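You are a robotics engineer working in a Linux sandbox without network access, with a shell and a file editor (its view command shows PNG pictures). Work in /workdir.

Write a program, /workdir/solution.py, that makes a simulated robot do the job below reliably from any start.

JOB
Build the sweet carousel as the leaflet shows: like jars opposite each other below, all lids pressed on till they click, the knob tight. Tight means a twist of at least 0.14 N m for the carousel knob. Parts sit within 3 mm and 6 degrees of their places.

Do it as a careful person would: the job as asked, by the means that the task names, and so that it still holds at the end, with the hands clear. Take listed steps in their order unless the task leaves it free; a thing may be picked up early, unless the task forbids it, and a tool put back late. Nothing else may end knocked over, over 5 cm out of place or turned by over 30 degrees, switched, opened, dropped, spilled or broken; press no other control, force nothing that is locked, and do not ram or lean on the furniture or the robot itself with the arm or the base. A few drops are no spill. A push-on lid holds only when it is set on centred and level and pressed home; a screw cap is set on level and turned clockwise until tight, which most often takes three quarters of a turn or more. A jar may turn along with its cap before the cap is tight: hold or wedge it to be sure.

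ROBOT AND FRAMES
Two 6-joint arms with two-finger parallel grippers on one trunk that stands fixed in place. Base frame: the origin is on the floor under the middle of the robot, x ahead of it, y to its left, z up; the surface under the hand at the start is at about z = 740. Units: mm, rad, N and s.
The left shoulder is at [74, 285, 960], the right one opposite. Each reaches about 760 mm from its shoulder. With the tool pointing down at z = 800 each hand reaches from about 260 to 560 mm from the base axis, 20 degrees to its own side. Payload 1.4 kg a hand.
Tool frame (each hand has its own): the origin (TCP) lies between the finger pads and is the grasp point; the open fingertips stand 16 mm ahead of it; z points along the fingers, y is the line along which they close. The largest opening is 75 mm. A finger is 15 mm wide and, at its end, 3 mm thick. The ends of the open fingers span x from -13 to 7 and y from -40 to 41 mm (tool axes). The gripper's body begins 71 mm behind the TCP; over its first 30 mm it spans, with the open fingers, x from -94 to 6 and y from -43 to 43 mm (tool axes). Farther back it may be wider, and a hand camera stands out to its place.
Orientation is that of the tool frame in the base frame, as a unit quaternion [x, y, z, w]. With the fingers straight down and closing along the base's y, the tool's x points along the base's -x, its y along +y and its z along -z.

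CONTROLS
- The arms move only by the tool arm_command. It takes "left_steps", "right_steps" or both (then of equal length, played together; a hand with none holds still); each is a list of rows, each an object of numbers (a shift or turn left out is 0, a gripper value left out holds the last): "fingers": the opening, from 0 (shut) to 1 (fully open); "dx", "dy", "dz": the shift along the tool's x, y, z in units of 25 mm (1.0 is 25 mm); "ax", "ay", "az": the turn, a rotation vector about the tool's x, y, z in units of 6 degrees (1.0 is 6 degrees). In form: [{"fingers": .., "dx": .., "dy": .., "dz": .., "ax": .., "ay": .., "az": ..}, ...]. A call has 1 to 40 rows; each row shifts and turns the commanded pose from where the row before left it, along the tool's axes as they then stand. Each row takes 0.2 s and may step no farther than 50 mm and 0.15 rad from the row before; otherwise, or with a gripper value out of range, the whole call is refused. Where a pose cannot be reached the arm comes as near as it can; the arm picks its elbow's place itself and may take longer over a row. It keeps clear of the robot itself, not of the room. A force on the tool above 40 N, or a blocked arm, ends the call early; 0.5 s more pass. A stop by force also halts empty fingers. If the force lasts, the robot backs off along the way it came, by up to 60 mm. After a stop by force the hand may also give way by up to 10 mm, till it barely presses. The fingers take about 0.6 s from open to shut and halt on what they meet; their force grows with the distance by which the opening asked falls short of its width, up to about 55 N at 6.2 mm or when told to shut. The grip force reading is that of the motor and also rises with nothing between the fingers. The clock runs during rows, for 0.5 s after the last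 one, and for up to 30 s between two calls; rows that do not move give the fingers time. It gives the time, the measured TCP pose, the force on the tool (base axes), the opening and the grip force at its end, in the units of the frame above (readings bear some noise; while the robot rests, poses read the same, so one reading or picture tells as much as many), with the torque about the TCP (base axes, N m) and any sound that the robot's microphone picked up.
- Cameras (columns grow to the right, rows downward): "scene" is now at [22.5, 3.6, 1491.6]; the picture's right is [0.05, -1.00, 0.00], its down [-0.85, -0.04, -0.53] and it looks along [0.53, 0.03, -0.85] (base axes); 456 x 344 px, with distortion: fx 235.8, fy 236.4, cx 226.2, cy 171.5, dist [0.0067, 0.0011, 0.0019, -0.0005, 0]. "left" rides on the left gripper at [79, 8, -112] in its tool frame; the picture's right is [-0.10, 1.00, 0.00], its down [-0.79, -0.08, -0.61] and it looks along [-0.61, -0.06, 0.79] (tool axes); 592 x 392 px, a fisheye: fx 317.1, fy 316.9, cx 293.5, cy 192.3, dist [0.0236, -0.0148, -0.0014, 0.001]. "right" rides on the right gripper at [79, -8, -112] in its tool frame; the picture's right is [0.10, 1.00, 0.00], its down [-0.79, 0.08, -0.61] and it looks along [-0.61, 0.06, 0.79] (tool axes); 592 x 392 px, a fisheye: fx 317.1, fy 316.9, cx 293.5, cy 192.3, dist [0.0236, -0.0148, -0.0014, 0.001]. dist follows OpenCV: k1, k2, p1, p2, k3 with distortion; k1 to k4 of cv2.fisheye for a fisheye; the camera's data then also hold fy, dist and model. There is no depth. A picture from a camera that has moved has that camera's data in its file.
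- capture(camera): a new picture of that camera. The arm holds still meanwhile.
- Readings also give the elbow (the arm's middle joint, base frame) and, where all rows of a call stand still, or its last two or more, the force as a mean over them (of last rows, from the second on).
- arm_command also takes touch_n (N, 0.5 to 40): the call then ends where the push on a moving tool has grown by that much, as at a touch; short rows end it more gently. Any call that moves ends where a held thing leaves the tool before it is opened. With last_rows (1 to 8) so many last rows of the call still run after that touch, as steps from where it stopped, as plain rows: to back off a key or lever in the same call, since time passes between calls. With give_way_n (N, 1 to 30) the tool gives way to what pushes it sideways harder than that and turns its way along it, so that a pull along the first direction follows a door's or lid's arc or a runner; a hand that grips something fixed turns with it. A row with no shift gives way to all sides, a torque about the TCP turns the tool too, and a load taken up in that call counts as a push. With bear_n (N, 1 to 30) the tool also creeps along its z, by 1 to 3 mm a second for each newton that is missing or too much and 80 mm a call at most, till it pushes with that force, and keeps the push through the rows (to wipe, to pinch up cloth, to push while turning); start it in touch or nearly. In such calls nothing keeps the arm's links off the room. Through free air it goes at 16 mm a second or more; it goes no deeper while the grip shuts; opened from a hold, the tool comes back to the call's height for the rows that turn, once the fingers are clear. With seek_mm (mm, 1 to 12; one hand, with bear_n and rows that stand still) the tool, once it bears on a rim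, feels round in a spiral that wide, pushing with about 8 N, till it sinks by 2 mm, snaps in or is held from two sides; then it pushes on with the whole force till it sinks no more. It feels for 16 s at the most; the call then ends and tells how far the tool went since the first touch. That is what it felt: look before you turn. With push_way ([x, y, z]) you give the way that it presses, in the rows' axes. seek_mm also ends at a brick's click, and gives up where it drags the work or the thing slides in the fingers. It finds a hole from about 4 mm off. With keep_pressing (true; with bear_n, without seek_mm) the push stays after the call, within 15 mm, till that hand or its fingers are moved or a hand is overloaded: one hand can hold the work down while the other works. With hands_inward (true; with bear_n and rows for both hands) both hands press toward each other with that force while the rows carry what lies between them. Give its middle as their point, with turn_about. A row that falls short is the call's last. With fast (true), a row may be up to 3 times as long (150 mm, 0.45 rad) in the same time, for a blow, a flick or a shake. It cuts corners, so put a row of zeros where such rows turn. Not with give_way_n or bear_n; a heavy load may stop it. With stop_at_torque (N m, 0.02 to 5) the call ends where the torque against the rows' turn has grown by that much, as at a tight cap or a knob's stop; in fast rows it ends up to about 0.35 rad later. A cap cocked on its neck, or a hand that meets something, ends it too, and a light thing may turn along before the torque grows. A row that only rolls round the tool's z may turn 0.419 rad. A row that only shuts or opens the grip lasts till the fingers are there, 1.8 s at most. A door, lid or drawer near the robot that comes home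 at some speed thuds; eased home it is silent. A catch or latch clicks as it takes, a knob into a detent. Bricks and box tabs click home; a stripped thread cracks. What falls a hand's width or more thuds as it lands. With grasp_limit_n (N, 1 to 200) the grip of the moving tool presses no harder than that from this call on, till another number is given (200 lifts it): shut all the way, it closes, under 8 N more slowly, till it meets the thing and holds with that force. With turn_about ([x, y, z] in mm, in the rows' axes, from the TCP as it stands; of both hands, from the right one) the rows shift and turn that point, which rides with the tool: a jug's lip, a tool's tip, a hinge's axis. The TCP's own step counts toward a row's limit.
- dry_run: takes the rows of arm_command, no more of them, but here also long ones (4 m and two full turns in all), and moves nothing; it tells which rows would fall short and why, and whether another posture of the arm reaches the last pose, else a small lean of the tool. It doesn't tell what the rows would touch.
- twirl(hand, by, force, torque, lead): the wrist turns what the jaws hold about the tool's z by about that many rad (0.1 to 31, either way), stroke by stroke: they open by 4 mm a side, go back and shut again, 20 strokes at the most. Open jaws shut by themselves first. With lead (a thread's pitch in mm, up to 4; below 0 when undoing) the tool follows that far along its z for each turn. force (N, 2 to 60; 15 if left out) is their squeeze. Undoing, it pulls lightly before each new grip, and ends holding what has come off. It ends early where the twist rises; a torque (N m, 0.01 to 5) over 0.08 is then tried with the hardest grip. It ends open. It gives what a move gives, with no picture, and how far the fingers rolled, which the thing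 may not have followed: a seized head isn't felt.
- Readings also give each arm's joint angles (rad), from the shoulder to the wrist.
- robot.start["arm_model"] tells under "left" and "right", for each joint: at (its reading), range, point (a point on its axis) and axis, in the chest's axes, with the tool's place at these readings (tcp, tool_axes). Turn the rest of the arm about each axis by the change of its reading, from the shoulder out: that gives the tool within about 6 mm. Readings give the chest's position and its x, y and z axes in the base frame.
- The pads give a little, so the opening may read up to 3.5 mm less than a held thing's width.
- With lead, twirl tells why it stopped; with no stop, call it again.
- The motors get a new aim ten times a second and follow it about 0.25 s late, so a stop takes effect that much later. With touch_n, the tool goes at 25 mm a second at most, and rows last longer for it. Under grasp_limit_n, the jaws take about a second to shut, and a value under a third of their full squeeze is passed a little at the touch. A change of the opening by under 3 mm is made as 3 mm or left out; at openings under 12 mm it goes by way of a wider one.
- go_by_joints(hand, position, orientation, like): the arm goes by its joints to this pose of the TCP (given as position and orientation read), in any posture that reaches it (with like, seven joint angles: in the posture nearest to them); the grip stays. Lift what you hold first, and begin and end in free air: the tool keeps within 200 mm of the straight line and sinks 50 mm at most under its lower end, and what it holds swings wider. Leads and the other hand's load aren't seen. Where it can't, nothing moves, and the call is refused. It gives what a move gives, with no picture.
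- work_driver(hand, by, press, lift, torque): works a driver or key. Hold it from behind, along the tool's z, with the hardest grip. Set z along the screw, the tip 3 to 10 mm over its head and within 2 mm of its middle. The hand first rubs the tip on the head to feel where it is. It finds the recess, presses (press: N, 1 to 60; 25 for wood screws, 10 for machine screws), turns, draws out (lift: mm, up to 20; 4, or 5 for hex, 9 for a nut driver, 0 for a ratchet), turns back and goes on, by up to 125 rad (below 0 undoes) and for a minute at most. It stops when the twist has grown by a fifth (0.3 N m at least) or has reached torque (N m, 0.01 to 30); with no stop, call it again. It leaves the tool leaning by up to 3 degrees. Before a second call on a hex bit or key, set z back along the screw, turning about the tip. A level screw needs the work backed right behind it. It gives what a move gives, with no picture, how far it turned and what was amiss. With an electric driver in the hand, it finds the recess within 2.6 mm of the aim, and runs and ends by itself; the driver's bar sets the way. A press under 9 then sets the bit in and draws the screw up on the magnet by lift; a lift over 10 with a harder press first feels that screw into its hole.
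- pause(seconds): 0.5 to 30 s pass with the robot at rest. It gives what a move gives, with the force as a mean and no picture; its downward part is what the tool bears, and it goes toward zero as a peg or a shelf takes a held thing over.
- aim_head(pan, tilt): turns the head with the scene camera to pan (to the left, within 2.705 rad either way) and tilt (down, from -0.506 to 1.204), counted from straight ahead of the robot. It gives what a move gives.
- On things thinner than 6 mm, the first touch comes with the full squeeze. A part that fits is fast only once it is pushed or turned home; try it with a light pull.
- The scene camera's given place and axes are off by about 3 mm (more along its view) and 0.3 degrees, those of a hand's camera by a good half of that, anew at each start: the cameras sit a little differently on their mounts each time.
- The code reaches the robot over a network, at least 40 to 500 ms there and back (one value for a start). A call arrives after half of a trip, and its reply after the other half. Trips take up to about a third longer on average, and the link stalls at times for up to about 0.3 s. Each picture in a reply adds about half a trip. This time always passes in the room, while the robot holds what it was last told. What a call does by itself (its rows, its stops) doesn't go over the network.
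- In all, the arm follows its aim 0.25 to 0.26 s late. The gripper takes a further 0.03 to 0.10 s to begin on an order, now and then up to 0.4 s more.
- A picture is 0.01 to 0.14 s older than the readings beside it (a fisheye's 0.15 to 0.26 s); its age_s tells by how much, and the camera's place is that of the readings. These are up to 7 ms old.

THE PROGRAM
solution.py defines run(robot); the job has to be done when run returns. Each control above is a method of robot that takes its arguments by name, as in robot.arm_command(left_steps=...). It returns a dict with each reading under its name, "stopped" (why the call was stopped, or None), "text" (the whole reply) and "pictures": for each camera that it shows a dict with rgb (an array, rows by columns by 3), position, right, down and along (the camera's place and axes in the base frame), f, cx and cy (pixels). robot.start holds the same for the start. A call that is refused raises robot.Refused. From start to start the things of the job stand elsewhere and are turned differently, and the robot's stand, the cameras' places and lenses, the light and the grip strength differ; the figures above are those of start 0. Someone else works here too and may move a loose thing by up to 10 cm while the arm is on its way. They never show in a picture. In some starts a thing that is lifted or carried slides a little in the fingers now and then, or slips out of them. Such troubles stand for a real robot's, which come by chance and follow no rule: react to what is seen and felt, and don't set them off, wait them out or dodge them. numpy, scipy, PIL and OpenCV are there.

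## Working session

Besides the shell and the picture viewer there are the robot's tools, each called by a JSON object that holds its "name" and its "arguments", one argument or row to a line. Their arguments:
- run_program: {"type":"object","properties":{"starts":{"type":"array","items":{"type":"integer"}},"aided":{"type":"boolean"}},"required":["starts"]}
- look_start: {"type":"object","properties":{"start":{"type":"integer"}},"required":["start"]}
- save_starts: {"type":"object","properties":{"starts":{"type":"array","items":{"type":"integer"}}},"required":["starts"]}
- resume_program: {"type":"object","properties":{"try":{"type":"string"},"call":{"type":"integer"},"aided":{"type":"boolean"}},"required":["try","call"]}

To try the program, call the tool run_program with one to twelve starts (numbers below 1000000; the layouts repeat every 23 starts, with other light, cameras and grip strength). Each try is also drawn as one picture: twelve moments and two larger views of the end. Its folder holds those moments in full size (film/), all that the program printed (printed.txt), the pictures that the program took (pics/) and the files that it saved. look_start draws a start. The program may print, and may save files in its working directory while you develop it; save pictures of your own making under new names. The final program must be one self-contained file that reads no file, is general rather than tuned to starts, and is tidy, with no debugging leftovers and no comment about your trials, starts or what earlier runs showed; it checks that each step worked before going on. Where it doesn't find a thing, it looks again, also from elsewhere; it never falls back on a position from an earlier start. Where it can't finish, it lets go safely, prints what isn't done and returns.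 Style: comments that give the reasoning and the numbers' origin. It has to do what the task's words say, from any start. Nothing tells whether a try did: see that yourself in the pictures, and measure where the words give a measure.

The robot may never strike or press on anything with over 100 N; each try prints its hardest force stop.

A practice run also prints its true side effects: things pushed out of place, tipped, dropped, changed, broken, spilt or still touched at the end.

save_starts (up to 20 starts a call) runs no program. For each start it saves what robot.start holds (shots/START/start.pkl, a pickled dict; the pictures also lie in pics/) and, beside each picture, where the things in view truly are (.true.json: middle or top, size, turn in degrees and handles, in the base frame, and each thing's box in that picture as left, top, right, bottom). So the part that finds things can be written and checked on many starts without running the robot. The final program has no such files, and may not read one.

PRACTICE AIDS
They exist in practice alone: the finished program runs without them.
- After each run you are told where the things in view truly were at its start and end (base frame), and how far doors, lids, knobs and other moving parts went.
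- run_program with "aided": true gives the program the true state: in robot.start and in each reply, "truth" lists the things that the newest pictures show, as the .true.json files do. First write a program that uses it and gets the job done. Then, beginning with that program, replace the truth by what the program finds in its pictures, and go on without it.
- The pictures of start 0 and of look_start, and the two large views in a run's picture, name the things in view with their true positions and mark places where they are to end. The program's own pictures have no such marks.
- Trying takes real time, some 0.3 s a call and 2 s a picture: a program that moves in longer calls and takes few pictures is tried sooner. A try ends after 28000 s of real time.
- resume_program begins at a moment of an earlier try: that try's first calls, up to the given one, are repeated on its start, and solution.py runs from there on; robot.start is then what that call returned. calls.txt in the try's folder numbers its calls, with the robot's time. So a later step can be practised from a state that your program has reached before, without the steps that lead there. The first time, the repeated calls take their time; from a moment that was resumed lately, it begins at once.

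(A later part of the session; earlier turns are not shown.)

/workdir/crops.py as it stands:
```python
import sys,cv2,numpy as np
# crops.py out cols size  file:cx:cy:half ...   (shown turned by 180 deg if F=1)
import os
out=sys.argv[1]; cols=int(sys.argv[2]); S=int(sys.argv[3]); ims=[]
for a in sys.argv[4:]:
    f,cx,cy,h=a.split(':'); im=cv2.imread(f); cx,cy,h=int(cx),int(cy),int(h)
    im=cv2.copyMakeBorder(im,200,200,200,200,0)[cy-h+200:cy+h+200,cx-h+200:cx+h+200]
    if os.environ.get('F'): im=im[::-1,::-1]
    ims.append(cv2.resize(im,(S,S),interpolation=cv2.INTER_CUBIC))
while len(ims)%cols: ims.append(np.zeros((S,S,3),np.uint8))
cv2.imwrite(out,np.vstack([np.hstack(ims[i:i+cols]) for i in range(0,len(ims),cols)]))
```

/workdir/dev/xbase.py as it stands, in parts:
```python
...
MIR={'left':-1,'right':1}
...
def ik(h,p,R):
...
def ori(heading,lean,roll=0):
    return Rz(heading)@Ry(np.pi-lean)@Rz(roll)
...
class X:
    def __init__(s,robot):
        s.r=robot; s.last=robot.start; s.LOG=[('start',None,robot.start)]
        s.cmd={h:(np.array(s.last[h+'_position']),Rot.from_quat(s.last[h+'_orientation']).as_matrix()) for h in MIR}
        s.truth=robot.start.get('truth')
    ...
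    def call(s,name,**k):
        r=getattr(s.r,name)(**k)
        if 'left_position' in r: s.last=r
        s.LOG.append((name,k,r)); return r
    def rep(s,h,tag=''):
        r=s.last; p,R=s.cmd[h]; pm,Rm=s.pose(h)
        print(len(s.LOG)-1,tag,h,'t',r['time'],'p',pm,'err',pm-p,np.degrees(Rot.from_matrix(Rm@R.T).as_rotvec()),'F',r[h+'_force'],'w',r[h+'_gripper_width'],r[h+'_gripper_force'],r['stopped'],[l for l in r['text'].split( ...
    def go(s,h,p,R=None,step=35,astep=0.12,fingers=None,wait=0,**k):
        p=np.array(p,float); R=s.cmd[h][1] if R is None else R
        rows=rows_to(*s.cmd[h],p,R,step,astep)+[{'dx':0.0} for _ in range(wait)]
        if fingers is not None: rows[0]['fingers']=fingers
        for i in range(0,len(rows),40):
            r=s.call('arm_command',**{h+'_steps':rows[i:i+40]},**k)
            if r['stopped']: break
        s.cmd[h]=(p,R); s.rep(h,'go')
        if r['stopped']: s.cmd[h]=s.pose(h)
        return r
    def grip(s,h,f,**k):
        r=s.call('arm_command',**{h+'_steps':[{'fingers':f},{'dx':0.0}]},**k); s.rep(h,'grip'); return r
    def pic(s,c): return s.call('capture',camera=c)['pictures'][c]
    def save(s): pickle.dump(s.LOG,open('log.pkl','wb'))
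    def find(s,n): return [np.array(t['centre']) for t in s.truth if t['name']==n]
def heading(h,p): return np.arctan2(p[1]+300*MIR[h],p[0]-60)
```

View /workdir/v/a.png

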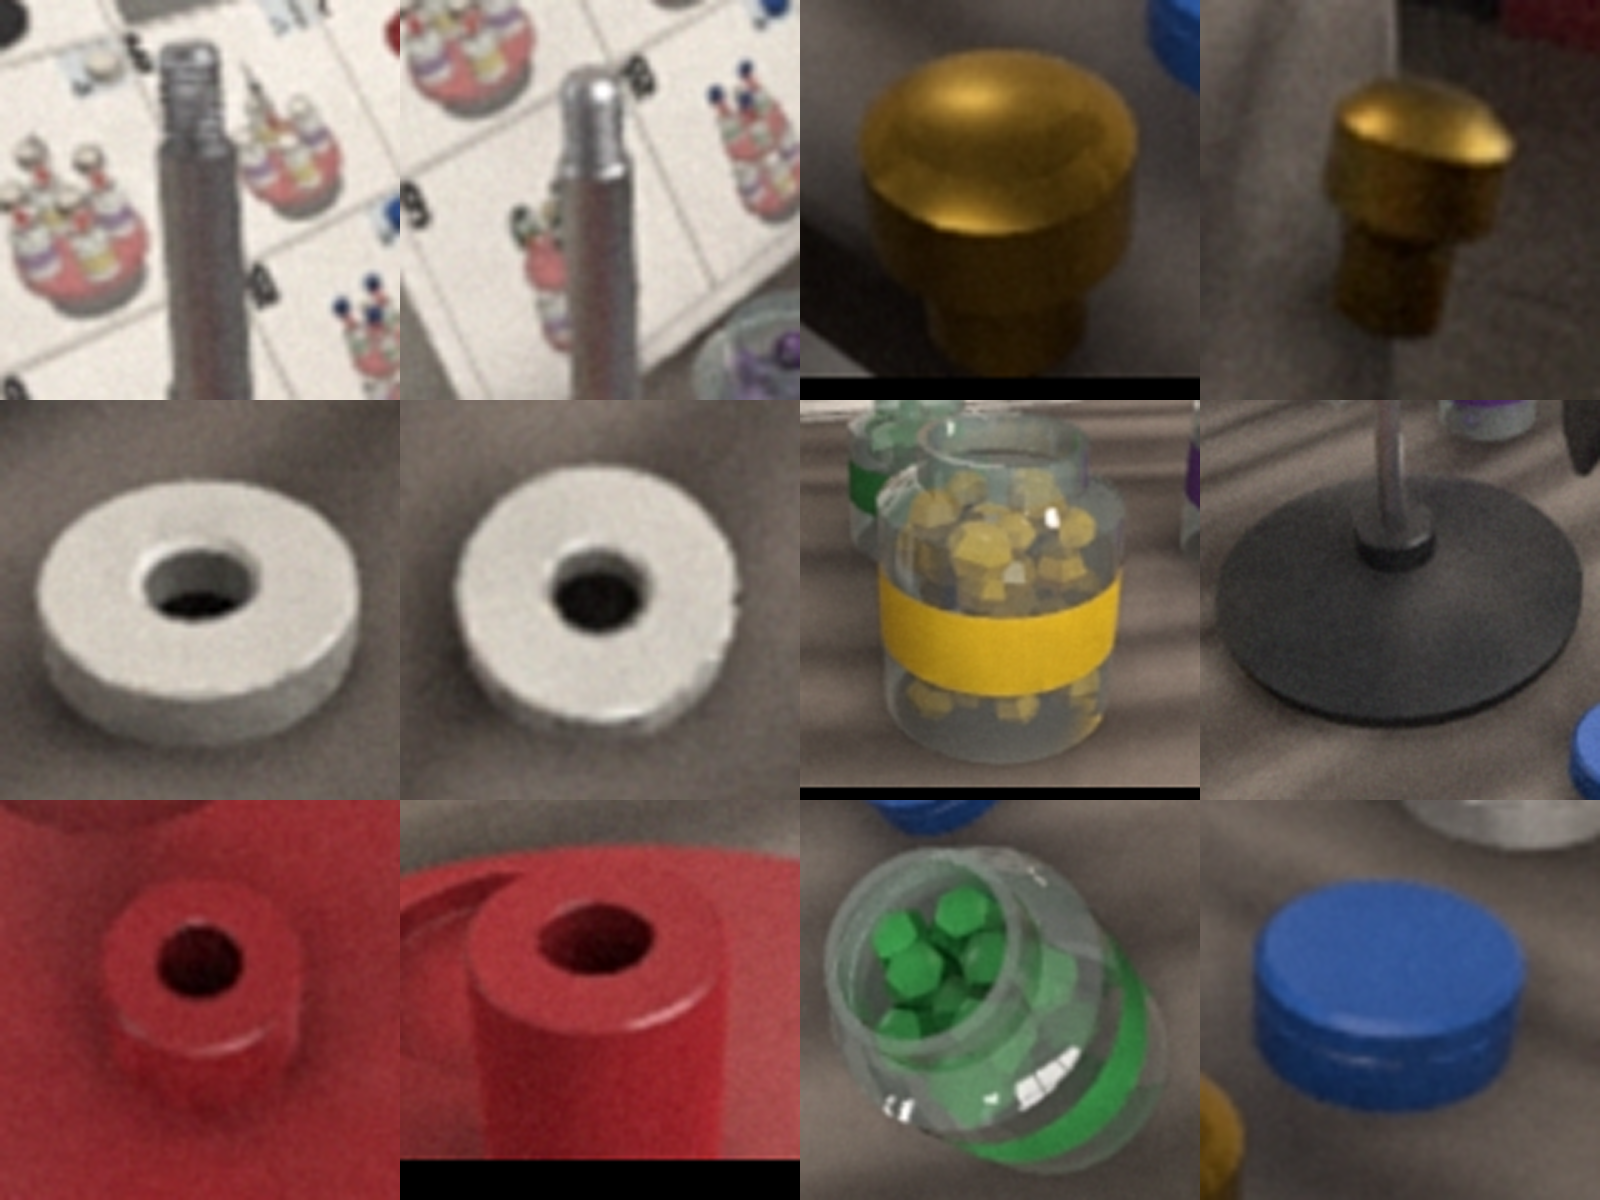

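View /workdir/v/b.png

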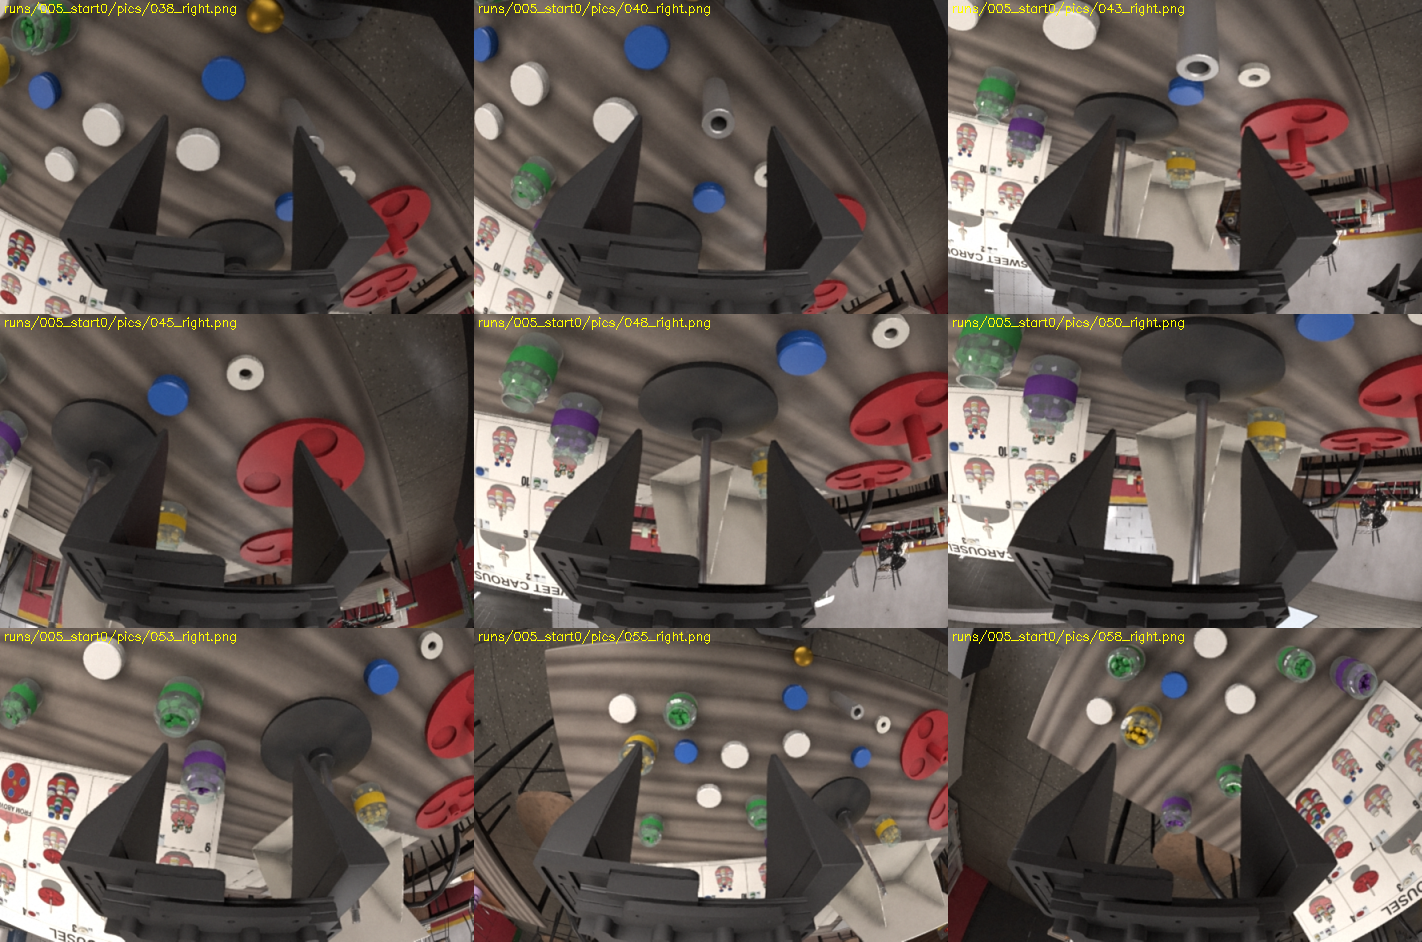

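```bash
cd /workdir; cat > dev/vis0.py <<'E'
import sys; sys.path.insert(0,'/workdir/dev')
from xbase import *
class Cam:
    def __init__(s,d):
        s.d=d; s.p=np.array(d['position'],float); R=np.array([d['right'],d['down'],d['along']],float).T
        u,_,v=np.linalg.svd(R); s.R=u@v
        s.f=np.array([d['f'],d['fy']]); s.c=np.array([d['cx'],d['cy']]); s.k=np.array(d['dist']); s.fish=d['model']=='fisheye'
        s.img=d['rgb'].astype(np.float32)
    def pc(s,X):
        if s.fish:
            r=np.hypot(X[...,0],X[...,1])+1e-9; t=np.arctan2(r,X[...,2]); t2=t*t; k=s.k
            return X[...,:2]*(t*(1+t2*(k[0]+t2*(k[1]+t2*(k[2]+t2*k[3]))))/r)[...,None]*s.f+s.c
        x=X[...,0]/X[...,2]; y=X[...,1]/X[...,2]; r2=x*x+y*y; k=s.k; g=1+r2*(k[0]+r2*(k[1]+r2*k[4]))
        return np.stack([x*g+2*k[2]*x*y+k[3]*(r2+2*x*x),y*g+k[2]*(r2+2*y*y)+2*k[3]*x*y],-1)*s.f+s.c
    def proj(s,P): return s.pc((np.asarray(P,float)-s.p)@s.R)
    def rayc(s,uv):
        m=(np.asarray(uv,float)-s.c)/s.f
        if s.fish:
            rd=np.linalg.norm(m,axis=-1)+1e-9; t=rd.copy(); k=s.k
            for i in range(8): t2=t*t; t=rd/(1+t2*(k[0]+t2*(k[1]+t2*(k[2]+t2*k[3]))))
            return np.concatenate([m*(np.sin(t)/rd)[...,None],np.cos(t)[...,None]],-1)
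        X=np.concatenate([m,np.ones(m.shape[:-1]+(1,))],-1)
        for i in range(6): X[...,:2]+=m-(s.pc(X)-s.c)/s.f
        return X/np.linalg.norm(X,axis=-1,keepdims=True)
    def ray(s,uv): return s.rayc(uv)@s.R.T
    def hit(s,uv,z):
        d=s.ray(uv); return s.p+d*((z-s.p[2])/d[...,2])[...,None]
def load(run):
    L=pickle.load(open(run+'/log.pkl','rb')); out=[]; last=None; prev=None
    for i,(n,k,r) in enumerate(L):
        if 'left_position' in r: prev=last; last=r
        if n in('capture','start'):
            for c,d in r['pictures'].items(): out.append(dict(i=i,name=c,cam=Cam(d),read=last,prev=prev,truth=r.get('truth')))
    return out
if __name__=='__main__':
    V=load('runs/005_start0'); ims=[]
    for v in V:
        if v['i'] in (4,6,8,22,44,49,55,63,69):
            c=v['cam']; im=c.d['rgb'][...,::-1].copy()
            for t in v['truth']:
                a=np.linspace(0,6.3,40); P=np.array(t['centre'])+np.c_[np.cos(a),np.sin(a),0*a]*t['size'][0]/2; P[:,2]=t['foot_top_z'][1] if t['size'][0]<100 else 748
                cv2.polylines(im,[(c.proj(P)*16).astype(np.int32)],False,(255,255,0),1,cv2.LINE_AA,4)
            ims.append(cv2.resize(im,(592,392)))
    cv2.imwrite('v/a.png',np.vstack([np.hstack(ims[i:i+3]) for i in (0,3,6)]))
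E
python3 dev/vis0.py
```

```text
(no output)
```

View /workdir/v/a.png

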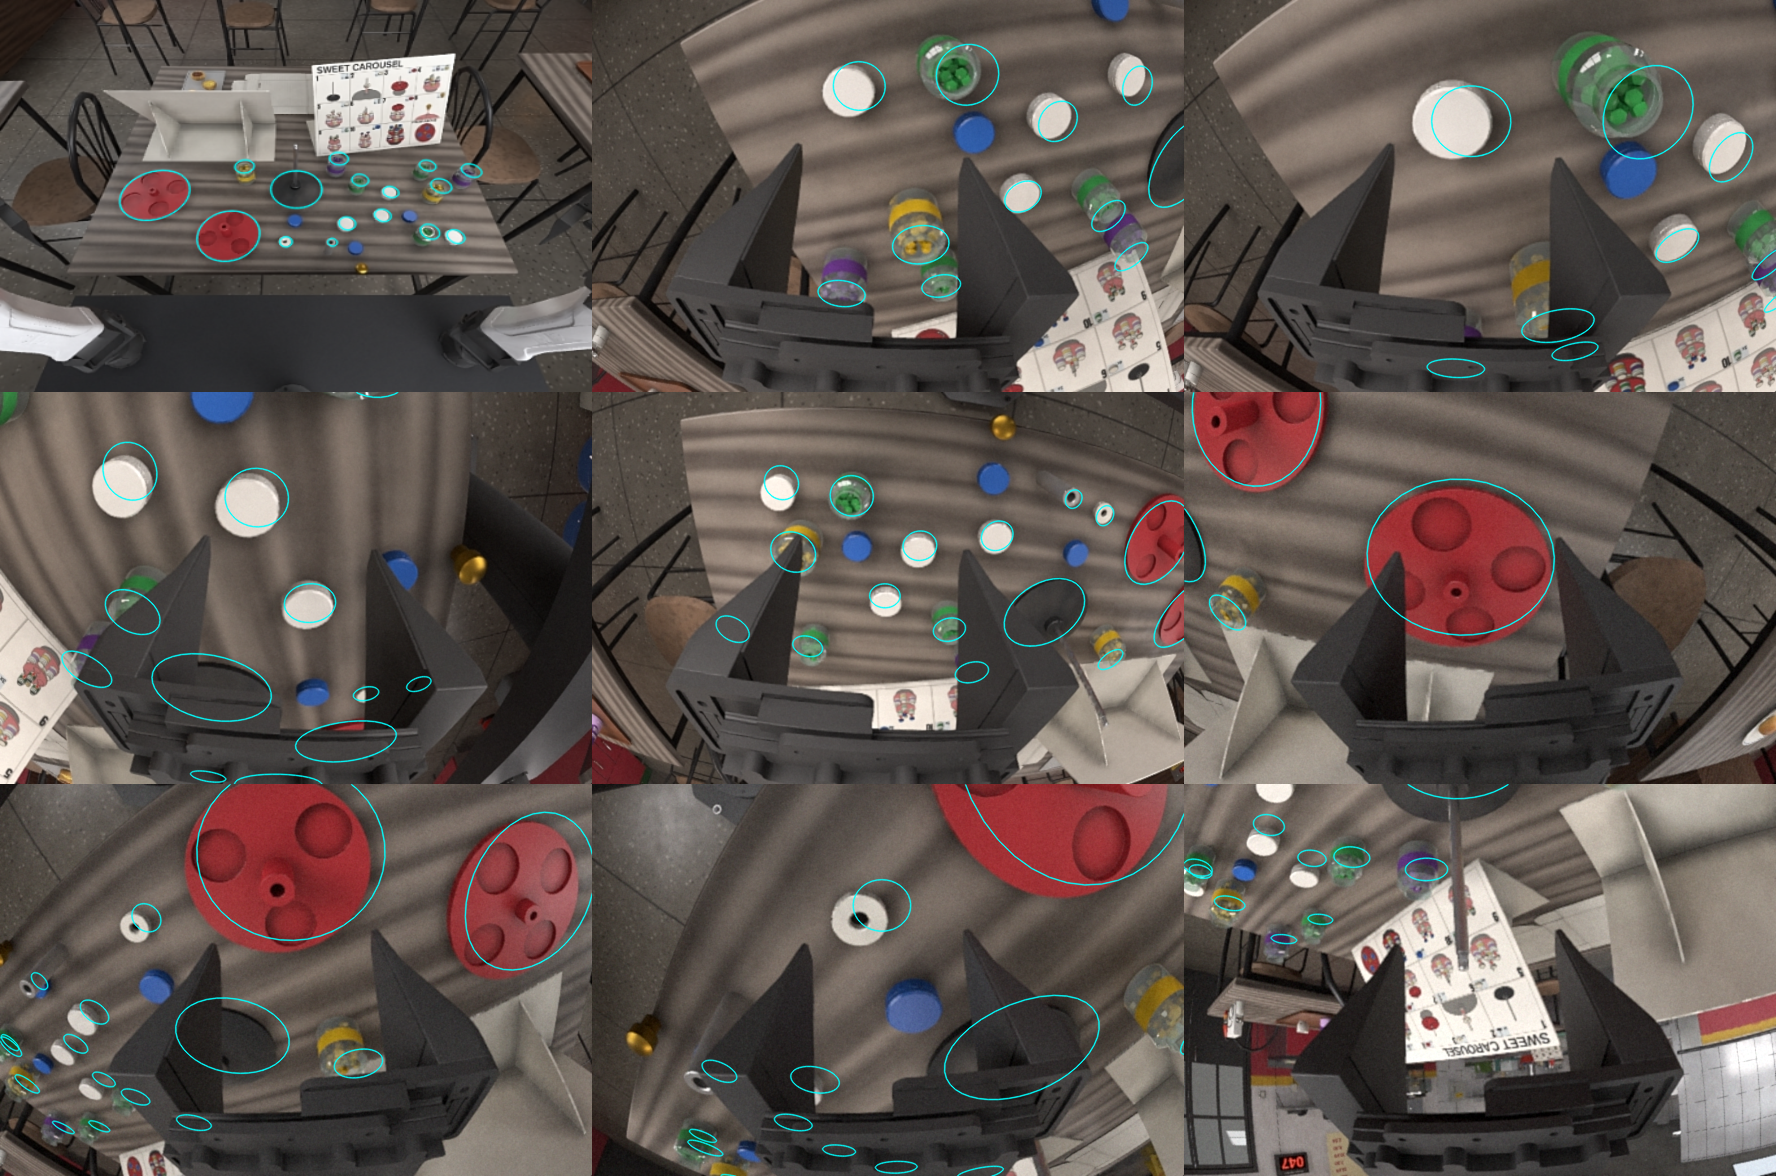

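```bash
cd /workdir; cat > dev/x2.py <<'E'
def run(robot):
    x=X(robot)
    try:
        x.go('left',[200,480,1000],ori(0.9,0))
        f=x.find('carousel foot')[0]; h='right'; hd=heading(h,f); u=np.array([np.cos(hd),np.sin(hd),0])
        R=ori(hd,1.0); g=np.array([f[0],f[1],880.])
        x.go(h,g-90*u+[0,0,20],R); x.pic(h)
        x.go(h,g+10*u,R,step=20,wait=3); x.pic(h)
        x.grip(h,0.0); x.pic(h)
        x.go(h,g+10*u+[0,0,40],R,step=8,wait=4); x.pic(h); x.pic('scene')
        x.call('pause',seconds=1); x.rep(h); print([t for t in x.LOG[-1][2]['truth'] if 'foot' in t['name']])
        g2=np.array([470,-70,880.]); x.go(h,g2+10*u+[0,0,40],R,step=15,wait=3); x.pic(h)
        x.go(h,g2+10*u+[0,0,-3],R,step=8,wait=3); x.pic(h)
        x.grip(h,1.0); x.go(h,g2-90*u+[0,0,20],R)
        x.go(h,[250,-400,1000],ori(-0.3,0)); x.pic(h)
        for w in (0.8,0.6,0.4,0.2,0.0):
            x.grip(h,w); x.pic(h)
        x.go('left',[450,420,850],ori(0.3,0.0))
        for w in (1.0,0.8,0.6,0.4,0.2,0.0):
            x.grip('left',w); x.pic('left')
        x.pic('scene')
    finally: x.save()
E
cat dev/xbase.py dev/x2.py > solution.py
```

```text
(no output)
```

{"name": "run_program", "arguments": {
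  "starts": [0],
  "aided": true
}}

```text
start 0: the program ran to its end; ended at 62 s after 43 calls; force stops 0; side effects: none; picture: runs/006_start0/film.png
truly, at the start (base frame, mm): carousel foot middle [530.0, -7.0, 850.0], turned -87.0 degrees; nylon washer middle [340.0, 21.0, 744.0], turned 62.0 degrees; large carousel tier middle [510.0, 402.0, 755.0], turned -21.0 degrees; lemon drop jar middle [576.0, 141.0, 774.0], turned -69.0 degrees; grape drop jar middle [609.0, -131.0, 774.0], turned -95.0 degrees; lemon drop jar middle [499.0, -400.0, 774.0], turned -90.0 degrees; grape drop jar middle [559.0, -501.0, 774.0], turned 8.0 degrees; small carousel tier middle [363.0, 173.0, 770.0], turned -90.0 degrees; mint drop jar middle [589.0, -389.0, 768.0], turned -18.0 degrees; mint drop jar middle [530.0, -186.0, 768.0], turned 95.0 degrees; mint drop jar middle [350.0, -338.0, 768.0], turned 18.0 degrees; spindle sleeve middle [310.0, -91.0, 777.0], turned 125.0 degrees; large jar lid middle [397.0, -143.0, 747.0], turned -179.0 degrees; large jar lid middle [512.0, -280.0, 747.0], turned -71.0 degrees; large jar lid middle [425.0, -243.0, 747.0], turned 22.0 degrees; large jar lid middle [354.0, -422.0, 747.0], turned 66.0 degrees
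truly, at the end (base frame, mm): carousel foot middle [465.0, -72.0, 850.0], turned -74.0 degrees; nylon washer middle [340.0, 21.0, 744.0], turned 62.0 degrees; large carousel tier middle [510.0, 402.0, 755.0], turned -21.0 degrees; lemon drop jar middle [576.0, 141.0, 774.0], turned -69.0 degrees; grape drop jar middle [609.0, -131.0, 774.0], turned -95.0 degrees; lemon drop jar middle [499.0, -400.0, 774.0], turned -90.0 degrees; grape drop jar middle [559.0, -501.0, 774.0], turned 8.0 degrees; small carousel tier middle [363.0, 173.0, 770.0], turned -90.0 degrees; mint drop jar middle [589.0, -389.0, 768.0], turned -18.0 degrees; mint drop jar middle [530.0, -186.0, 768.0], turned 95.0 degrees; mint drop jar middle [350.0, -338.0, 768.0], turned 18.0 degrees; spindle sleeve middle [310.0, -91.0, 777.0], turned 125.0 degrees; large jar lid middle [397.0, -143.0, 747.0], turned -179.0 degrees; large jar lid middle [512.0, -280.0, 747.0], turned -71.0 degrees; large jar lid middle [425.0, -243.0, 747.0], turned 22.0 degrees; large jar lid middle [354.0, -422.0, 747.0], turned 66.0 degrees
]
8 go right t 16.0 p [532.2   0.8 887.7] err [ -6.29   2.51 -32.3 ] [-1.52  1.9   1.32] F [4.2, 4.4, -9.7] w 8.6 54.9 None []
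11  right t 19.3 p [532.    0.7 887.7] err [ -6.49   2.41 -32.3 ] [-1.52  1.9   1.32] F [5.0, 5.2, -9.8] w 8.6 54.9 None []
[{'name': 'carousel foot', 'centre': [525.0, -8.0, 851.0], 'size': [150.0, 150.0, 221.0], 'yaw': -84.0, 'tilt': 0, 'foot_top_z': [740.0, 961.0]}]
12 go right t 22.1 p [472.2 -63.1 887.1] err [ -6.29   1.61 -32.9 ] [-1.97  2.79  0.94] F [5.0, 4.1, -13.9] w 8.6 54.7 None []
14 go right t 25.5 p [472.1 -63.3 884.1] err [-6.39  1.41  7.1 ] [-0.83  0.66  0.96] F [-8.2, -2.6, 9.1] w 8.6 55.1 None []
16 grip right t 28.0 p [481.6 -68.8 885.1] err [ 3.11 -4.09  8.1 ] [ 0.04 -0.83 -0.85] F [-1.9, -2.4, 3.2] w 74.9 0.0 None []
17 go right t 29.6 p [ 397.1 -115.4  900.6] err [3.47 2.21 0.6 ] [ 0.39 -0.09 -0.41] F [2.7, 2.2, -1.4] w 75.0 0.1 None []
18 go right t 32.8 p [ 247.8 -398.8  999.5] err [-2.2  1.2 -0.5] [ 0.19 -0.26 -0.06] F [-1.6, 1.9, -1.7] w 75.0 0.1 None []
20 grip right t 35.0 p [ 248.5 -399.1  999.5] err [-1.5  0.9 -0.5] [0.47 0.04 0.05] F [-1.5, 0.8, -0.7] w 60.0 0.0 None []
22 grip right t 37.3 p [ 248.3 -399.6  999.7] err [-1.7  0.4 -0.3] [ 0.24  0.08 -0.06] F [0.3, 1.3, -0.1] w 45.0 0.0 None []
24 grip right t 39.5 p [ 248.1 -399.5  999.8] err [-1.9  0.5 -0.2] [ 0.24  0.08 -0.06] F [-0.2, 0.2, -0.7] w 30.1 0.0 None []
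26 grip right t 41.8 p [ 248.2 -399.6  999.8] err [-1.8  0.4 -0.2] [ 0.24  0.08 -0.06] F [0.4, 0.5, -0.1] w 15.0 0.1 None []
28 grip right t 44.0 p [ 247.9 -399.6  999.9] err [-2.1  0.4 -0.1] [ 0.24  0.08 -0.06] F [-0.3, 0.9, -0.4] w 0.0 42.0 None []
30 go left t 47.4 p [450.8 418.8 852.5] err [ 0.8 -1.2  2.5] [-0.03 -0.58  0.42] F [-1.4, -0.3, 0.3] w 75.0 0.2 None []
31 grip left t 48.8 p [451.1 418.7 852.2] err [ 1.1 -1.3  2.2] [-0.03 -0.58  0.3 ] F [-3.0, -0.1, 0.7] w 75.0 0.1 None []
33 grip left t 51.5 p [451.2 418.8 852.2] err [ 1.2 -1.2  2.2] [-0.03 -0.58  0.06] F [-1.9, -0.5, 0.5] w 60.0 0.1 None []
35 grip left t 53.8 p [451.2 419.1 852.1] err [ 1.2 -0.9  2.1] [-0.03 -0.58  0.19] F [-1.4, -0.5, -0.8] w 45.0 0.2 None []
37 grip left t 56.1 p [451.3 418.8 852.1] err [ 1.3 -1.2  2.1] [-0.03 -0.58  0.06] F [-0.7, -0.9, 0.3] w 30.1 0.2 None []
39 grip left t 58.3 p [451.2 419.1 852. ] err [ 1.2 -0.9  2. ] [-0.03 -0.58  0.06] F [-1.9, -0.4, 0.0] w 15.0 0.1 None []
41 grip left t 60.6 p [451.2 419.  852. ] err [ 1.2 -1.   2. ] [-0.03 -0.58  0.06] F [-1.8, -0.6, -0.3] w 0.0 42.2 None []
```

```bash
cd /workdir; cat > dev/an1.py <<'E'
import sys; sys.path.insert(0,'/workdir/dev')
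from xbase import *
np.set_printoptions(precision=0)
def replay(run):
    L=pickle.load(open(run+'/log.pkl','rb')); s=L[0][2]
    cmd={h:(np.array(s[h+'_position']),Rot.from_quat(s[h+'_orientation']).as_matrix()) for h in MIR}
    for i,(n,k,r) in enumerate(L):
        if n=='arm_command':
            for h in MIR:
                if h+'_steps' in k:
                    p,R=cmd[h]; qs=[ik(h,p,R)]
                    for row in k[h+'_steps']:
                        p=p+R@[25*row.get(a,0) for a in('dx','dy','dz')]; R=R@Rot.from_rotvec([np.radians(6)*row.get(a,0) for a in('ax','ay','az')]).as_matrix(); qs.append(ik(h,p,R))
                    cmd[h]=(p,R)
                    yield i,h,qs,ik(h,np.array(r[h+'_position']),Rot.from_quat(r[h+'_orientation']).as_matrix()),r
if __name__=='__main__':
  for i,h,qs,q,r in replay(sys.argv[1]):
    if qs[-1] is None or q is None or qs[-2] is None: continue
    print(i,h[0],'q',(q*1000),'lastd',(qs[-1]-qs[-2])*1000,'cmd-q',(qs[-1]-q)*1000)
E
python3 dev/an1.py runs/005_start0
```

```text
1 l q [-899.  -14. 1755. 1397. 1578.   -1.] lastd [-107.   80.  -80.    1.    0.  -42.] cmd-q [ -9.  15. -10.  -2.  -7.  -7.]
2 r q [-904.   -8. 1768. 1382. 1571.   -3.] lastd [-136.   50.  -67.   16.    1.  -23.] cmd-q [ -4.  10. -23.  13.   0.  -5.]
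5 r q [-331.  348. 1733. 1064. 1565.    7.] lastd [ 75.  87. -47. -40.   0. -20.] cmd-q [ 3.  6. -5. -4.  6. -7.]
7 r q [-384.  529. 1891.  702. 1567.    5.] lastd [ -22.   76.   35. -111.    0.    0.] cmd-q [-10.  14.  -6.  12.   4.  -5.]
9 r q [-131.  395. 1949.  800. 1565.    9.] lastd [ 92. -47.   7.  39.   0.   4.] cmd-q [  1. -17.   3.  12.   6.  -9.]
11 r q [ -89.   41. 2477.  -63. 1573.    5.] lastd [   7.  -32.   89. -174.    2.   -1.] cmd-q [  1. -16.   5.  -4.  -2.  -5.]
13 r q [-223.  643. 1477.  715. 1566.   -5.] lastd [ -25.  181. -308.  226.    8.    6.] cmd-q [ -1.  13. -13.   6.   5.   5.]
15 r q [-242.  279. 2255. -182. 1565.   -1.] lastd [  -4.  -50.  136. -186.   -1.    0.] cmd-q [  3. -11.   4.  -5.   6.   1.]
17 r q [ 150.  694. 1610.  828. 1572.    0.] lastd [  46.   88. -110.  121.  -17.    1.] cmd-q [  5.  15. -10.   5.  -1.  -0.]
19 r q [  55.  459. 1802.  885. 1570. 1083.] lastd [ -7. -32.  27.   5.   0. 112.] cmd-q [-2. -9. -1.  5.  0.  4.]
21 r q [  276.   468.  1790.   896.  1567. -1080.] lastd [   7.  -16.   23.   -8.    0. -113.] cmd-q [  3. -18.  11.  -6.   3.  -7.]
23 r q [ 386.  175. 1962. 1003. 1563.  -12.] lastd [ 13. -37.  21.  16.   0. 121.] cmd-q [ 8. -5.  1.  5.  8. 12.]
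25 r q [ 553.  208. 2211.  709. 1566.    2.] lastd [  56.   28.   75. -103.    0.    3.] cmd-q [ 1. 10.  8. -4.  4. -2.]
27 r q [ 550. -241. 2785.  -61. 1568.   -1.] lastd [  -1.  -52.  103. -168.   -0.    0.] cmd-q [  0. -12.  38. -68.   3.   1.]
29 r q [ 529.  407. 1869.  896. 1561.   -6.] lastd [  -3.  120. -166.  162.    1.    1.] cmd-q [  0. -18.  22. -35.  10.   6.]
31 r q [ 692.  494. 1739.  940. 1564.   -2.] lastd [ 81.  46. -69.  23.   0.  -3.] cmd-q [  4. -20.  26. -38.   7.   2.]
33 r q [ 699.   77. 2371.   39. 1567.    4.] lastd [   2.  -47.  104. -174.    0.   -0.] cmd-q [  7. -32.  40. -54.   3.  -4.]
35 r q [ 845.  571. 1568.  729. 1557.   -2.] lastd [  29.  145. -238.  193.   -8.   -5.] cmd-q [  8. -18.  23. -30.  13.   2.]
37 r q [ 562.  409. 1968.  117. 1570.   -5.] lastd [ -59.  -14.   62. -128.   -8.    5.] cmd-q [  2. -41.  38. -48.   1.   5.]
39 r q [ 533.  422. 2094. -254. 1574.   -3.] lastd [ -17.   31.   56. -187.   -0.    1.] cmd-q [ -3.  -9.  33. -45.  -3.   3.]
41 r q [ 353.  581. 1398.  885. 1571.   -4.] lastd [ -29.   62. -146.  184.    7.   -3.] cmd-q [ -2. -27.  26. -22.   0.   4.]
43 r q [  20.   96. 1649. 1426. 1582.   18.] lastd [-65. -47.   7.  78.   5. -21.] cmd-q [-20. -50.  49. -30. -11. -18.]
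45 r q [ -78.  490. 1141. 1512. 1591.  914.] lastd [ -5.  44. -63.  20.   0. 106.] cmd-q [-18. -30.  35.  -7. -21. -10.]
47 r q [-869.   30. 1689. 1432. 1605.   34.] lastd [-114.   -4.    4.   -0.   -0. -125.] cmd-q [-40. -28.  56. -36. -35. -42.]
48 l q [-284.  501. 1504. 1129. 1570.   13.] lastd [ 61. 102. -94.  -9.   0. -27.] cmd-q [ -2.  18. -17.   6.   1. -13.]
50 l q [-225.  948. 1057. 1027. 1567.    6.] lastd [  13.  119. -138.   -5.    0.   -3.] cmd-q [ 2. -1. 11.  1.  4. -6.]
52 l q [-218.  388. 2189. -127. 1567.   -1.] lastd [   1.  -57.  147. -189.    0.    0.] cmd-q [  2. -16.  11.  -4.   4.   1.]
54 l q [ 397.  414. 1639. 1084. 1576.   -4.] lastd [  79.   57. -111.  139.  -23.    6.] cmd-q [-0.  7. -5.  3. -5.  4.]
56 l q [ 395.  490. 1766.  873. 1575.   -3.] lastd [   0.   45.   61. -106.    0.    0.] cmd-q [ 1.  9.  4. -0. -5.  3.]
58 l q [ 392.  128. 2373.  -52. 1573.   -0.] lastd [  -1.  -36.   98. -178.   -0.    0.] cmd-q [-1. -8.  6. -5. -2.  0.]
60 l q [ 781.  707. 1327. 1103. 1575.   -1.] lastd [  45.  126. -202.  175.  -18.   -8.] cmd-q [ 3. 12. -1. -6. -4.  1.]
62 l q [ 783.  812. 1425.  893. 1574.    3.] lastd [   0.   56.   50. -106.    0.    0.] cmd-q [  1.   5.  22. -16.  -3.  -3.]
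64 l q [ 786.  485. 2082.  -13. 1578.    1.] lastd [   0.  -34.   94. -160.    0.   -0.] cmd-q [ -1. -12.   6.  -6.  -7.  -1.]
66 l q [ 580.  404. 1696.  550. 1569.   -5.] lastd [ -50.    7. -124.  142.    3.    1.] cmd-q [-5. -6.  4. -6.  2.  5.]
68 l q [ 566.  374. 1429.  651. 1567.   -4.] lastd [ -2.   0. -76.  26.  -0.   0.] cmd-q [ -1. -17.   6.  -2.   4.   4.]
70 l q [ 569.  575. 1071.  785. 1569.   -4.] lastd [   3.  121. -204.   84.   -0.   -0.] cmd-q [  4.   9. -10.  12.   2.   4.]
72 l q [ 568.  349. 1590.  210. 1570.   -3.] lastd [   0.  -63.  155. -192.    0.    0.] cmd-q [  5. -14.  15.  -9.   1.   3.]
74 l q [  94.   34. 1710. 1395. 1574.  676.] lastd [-73.  -5.  17.  68. -11.  10.] cmd-q [ -2. -12.  13.   1.  -3.  10.]
```

```bash
cd /workdir; python3 - <<'E'
import sys; sys.path.insert(0,'dev')
from vis0 import *
V=load('runs/006_start0'); ims=[]
for v in V:
    if v['i'] in (7,32,36,42):
        c=v['cam']; im=c.d['rgb'][...,::-1].copy(); im=(255*(im/255.)**0.6).astype(np.uint8)
        im=cv2.resize(im,None,fx=1.6,fy=1.6,interpolation=cv2.INTER_CUBIC)
        h=v['name']; p=np.array(v['read'][h+'_position']); R=Rot.from_quat(v['read'][h+'_orientation']).as_matrix(); w=v['read'][h+'_gripper_width']/2
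        for P in [(0,0,0),(0,w,16),(0,-w,16),(7,w,16),(7,-w,16),(6,0,-71),(6,43,-71),(6,-43,-71)]:
            u=(c.proj(p+R@P)+0.5)*1.6-0.5; cv2.circle(im,tuple(np.round(u).astype(int)),2,(0,255,255),-1)
        ims.append(im)
cv2.imwrite('v/a.png',np.vstack([np.hstack(ims[i:i+2]) for i in (0,2)]))
E
```

```text
(no output)
```

View /workdir/v/a.png

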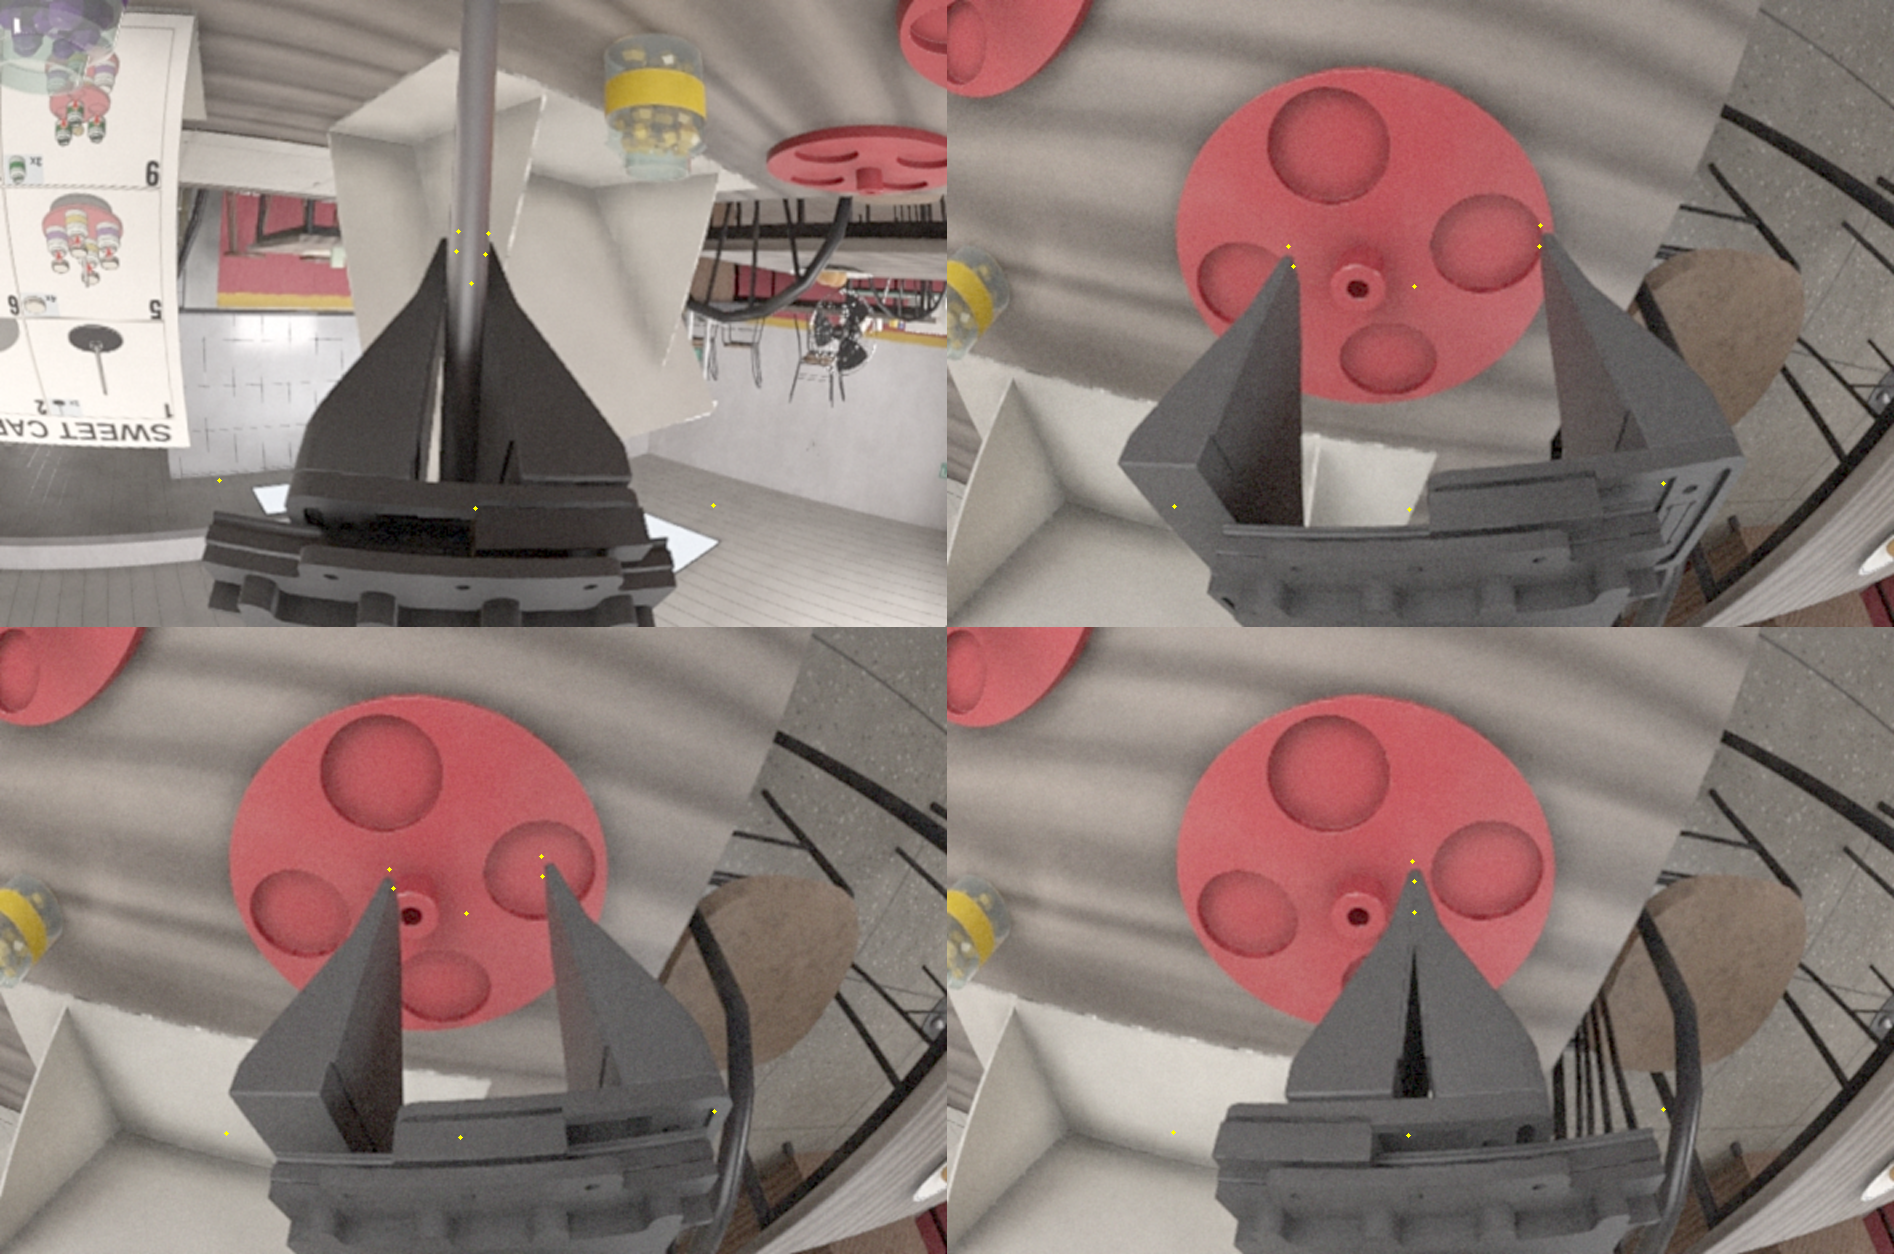

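View /workdir/runs/006_start0/film.png

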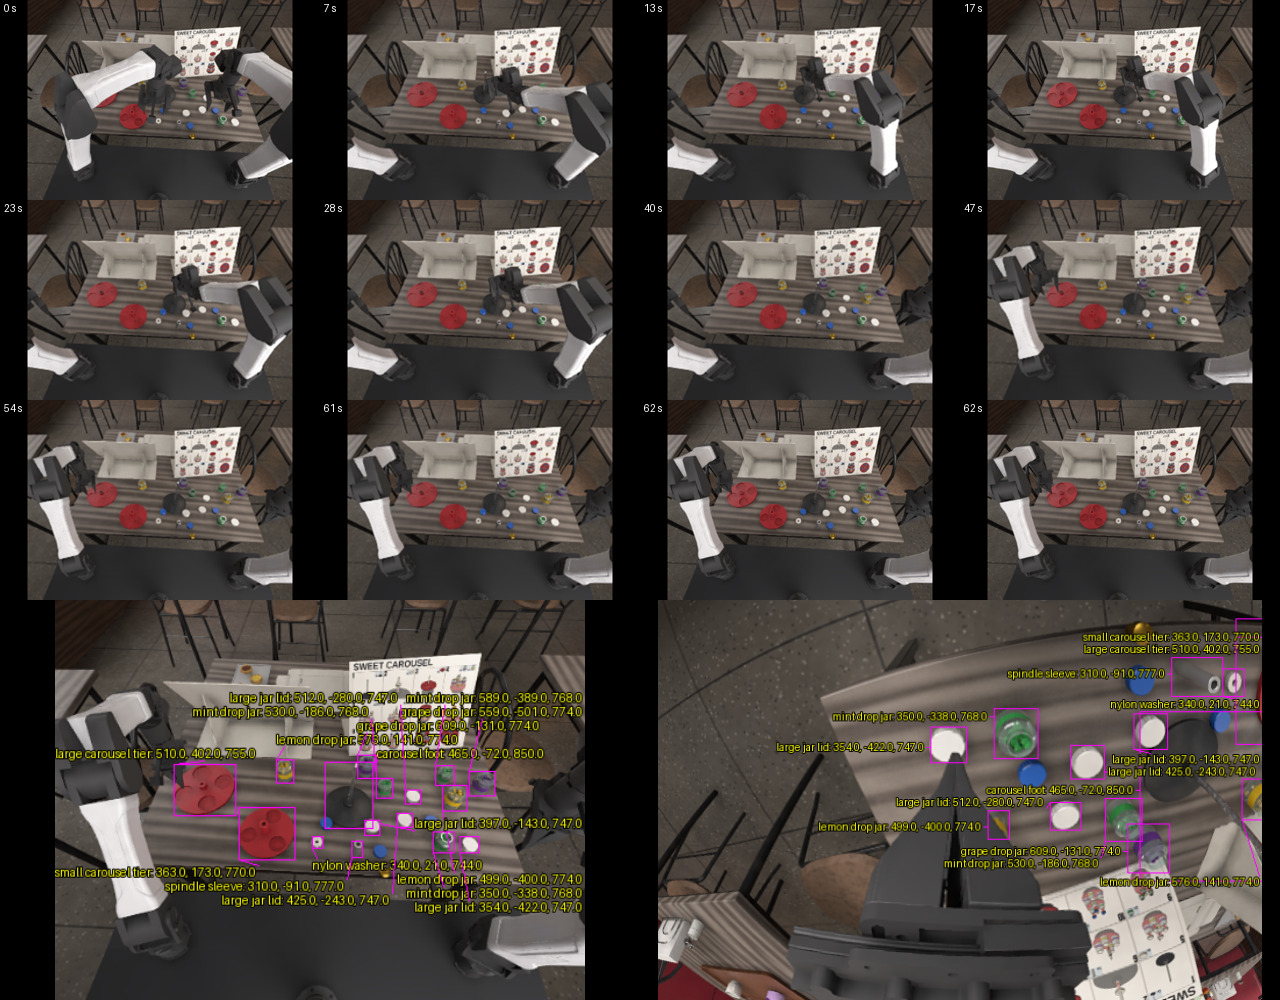

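```bash
cd /workdir; python3 - <<'E'
import sys; sys.path.insert(0,'dev')
from vis0 import *
V={v['i']:v for v in load('runs/006_start0')}
def tri(obs,side):
    A=np.zeros((3,3));b=np.zeros(3)
    for i,uv in obs:
        v=V[i];c=v['cam'];h=v['name']; p=np.array(v['read'][h+'_position']); R=Rot.from_quat(v['read'][h+'_orientation']).as_matrix(); w=v['read'][h+'_gripper_width']/2
        o=R.T@(c.p-p)-[0,side*w,0]; d=R.T@c.ray((np.array(uv)+0.5)/1.6-0.5); M=np.eye(3)-np.outer(d,d); A+=M;b+=M@o
    return np.linalg.solve(A,b)
print('tip-',tri([(32,(340,257)),(36,(388,878-627)),(42,(463,871-627))],-1))
print('tip+',tri([(32,(1547-947,234)),(36,(551,863-627)),(42,(471,871-627))],1))
print('outer base-',tri([(32,(172,462)),(36,(230,1090-627)),(42,(339,1090-627))],-1))
print('knee-',tri([(32,(183,437)),(36,(240,1060-627)),(42,(345,1060-627))],-1))
print('inner base-',tri([(32,(250,463)),(36,(321,1092-627)),(42,(446,1092-627))],-1))
print('outer base+',tri([(32,(1743-947,455)),(36,(731,1100-627)),(42,(1545-947,1100-627))],1))
print('inner base+',tri([(32,(1647-947,465)),(36,(618,1096-627)),(42,(1434-947,1096-627))],1))
for uv in [(357,525),(355,400),(352,290)]:
    v=V[32];c=v['cam'];h='left'; p=np.array(v['read'][h+'_position']); R=Rot.from_quat(v['read'][h+'_orientation']).as_matrix()
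    o=R.T@(c.p-p); d=R.T@c.ray((np.array(uv)+0.5)/1.6-0.5); print('far edge on y=-37.5',o+d*(-37.5-o[1])/d[1])
for uv in [(1563-947,455),(1548-947,300)]:
    d=R.T@c.ray((np.array(uv)+0.5)/1.6-0.5); print('far edge on y=37.5',o+d*(37.5-o[1])/d[1])
E
python3 crops.py v/a.png 3 560 runs/006_start0/film/02_13s.png:235:160:60 shots/21/pics/000_scene.png:350:150:55 shots/3/pics/000_scene.png:385:170:55 shots/18/pics/000_scene.png:325:160:55 shots/20/pics/000_scene.png:385:160:55 shots/11/pics/000_scene.png:315:190:55 2>&1; ls runs/006_start0/film; python3 -c "
import cv2;print(cv2.imread('/workdir/runs/006_start0/film/02_13s.png').shape)"
```

```text
tip- [ 4.18 -0.72 14.91]
tip+ [ 5.59  1.85 13.01]
outer base- [  6.7  -22.14 -61.83]
knee- [  6.93 -22.07 -54.96]
inner base- [  7.32  -2.59 -62.42]
outer base+ [  7.7   22.75 -69.04]
inner base+ [  5.81   4.34 -65.14]
far edge on y=-37.5 [-51.6  -37.5  -42.99]
far edge on y=-37.5 [-31.25 -37.5  -11.03]
far edge on y=-37.5 [ -8.56 -37.5   14.92]
far edge on y=37.5 [-36.81  37.5  -33.22]
far edge on y=37.5 [-9.13 37.5   0.91]
00_0s.png
01_7s.png
02_13s.png
03_17s.png
04_23s.png
05_28s.png
06_40s.png
07_47s.png
08_54s.png
09_61s.png
10_62s.png
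11_62s.png
(400, 640, 3)
```

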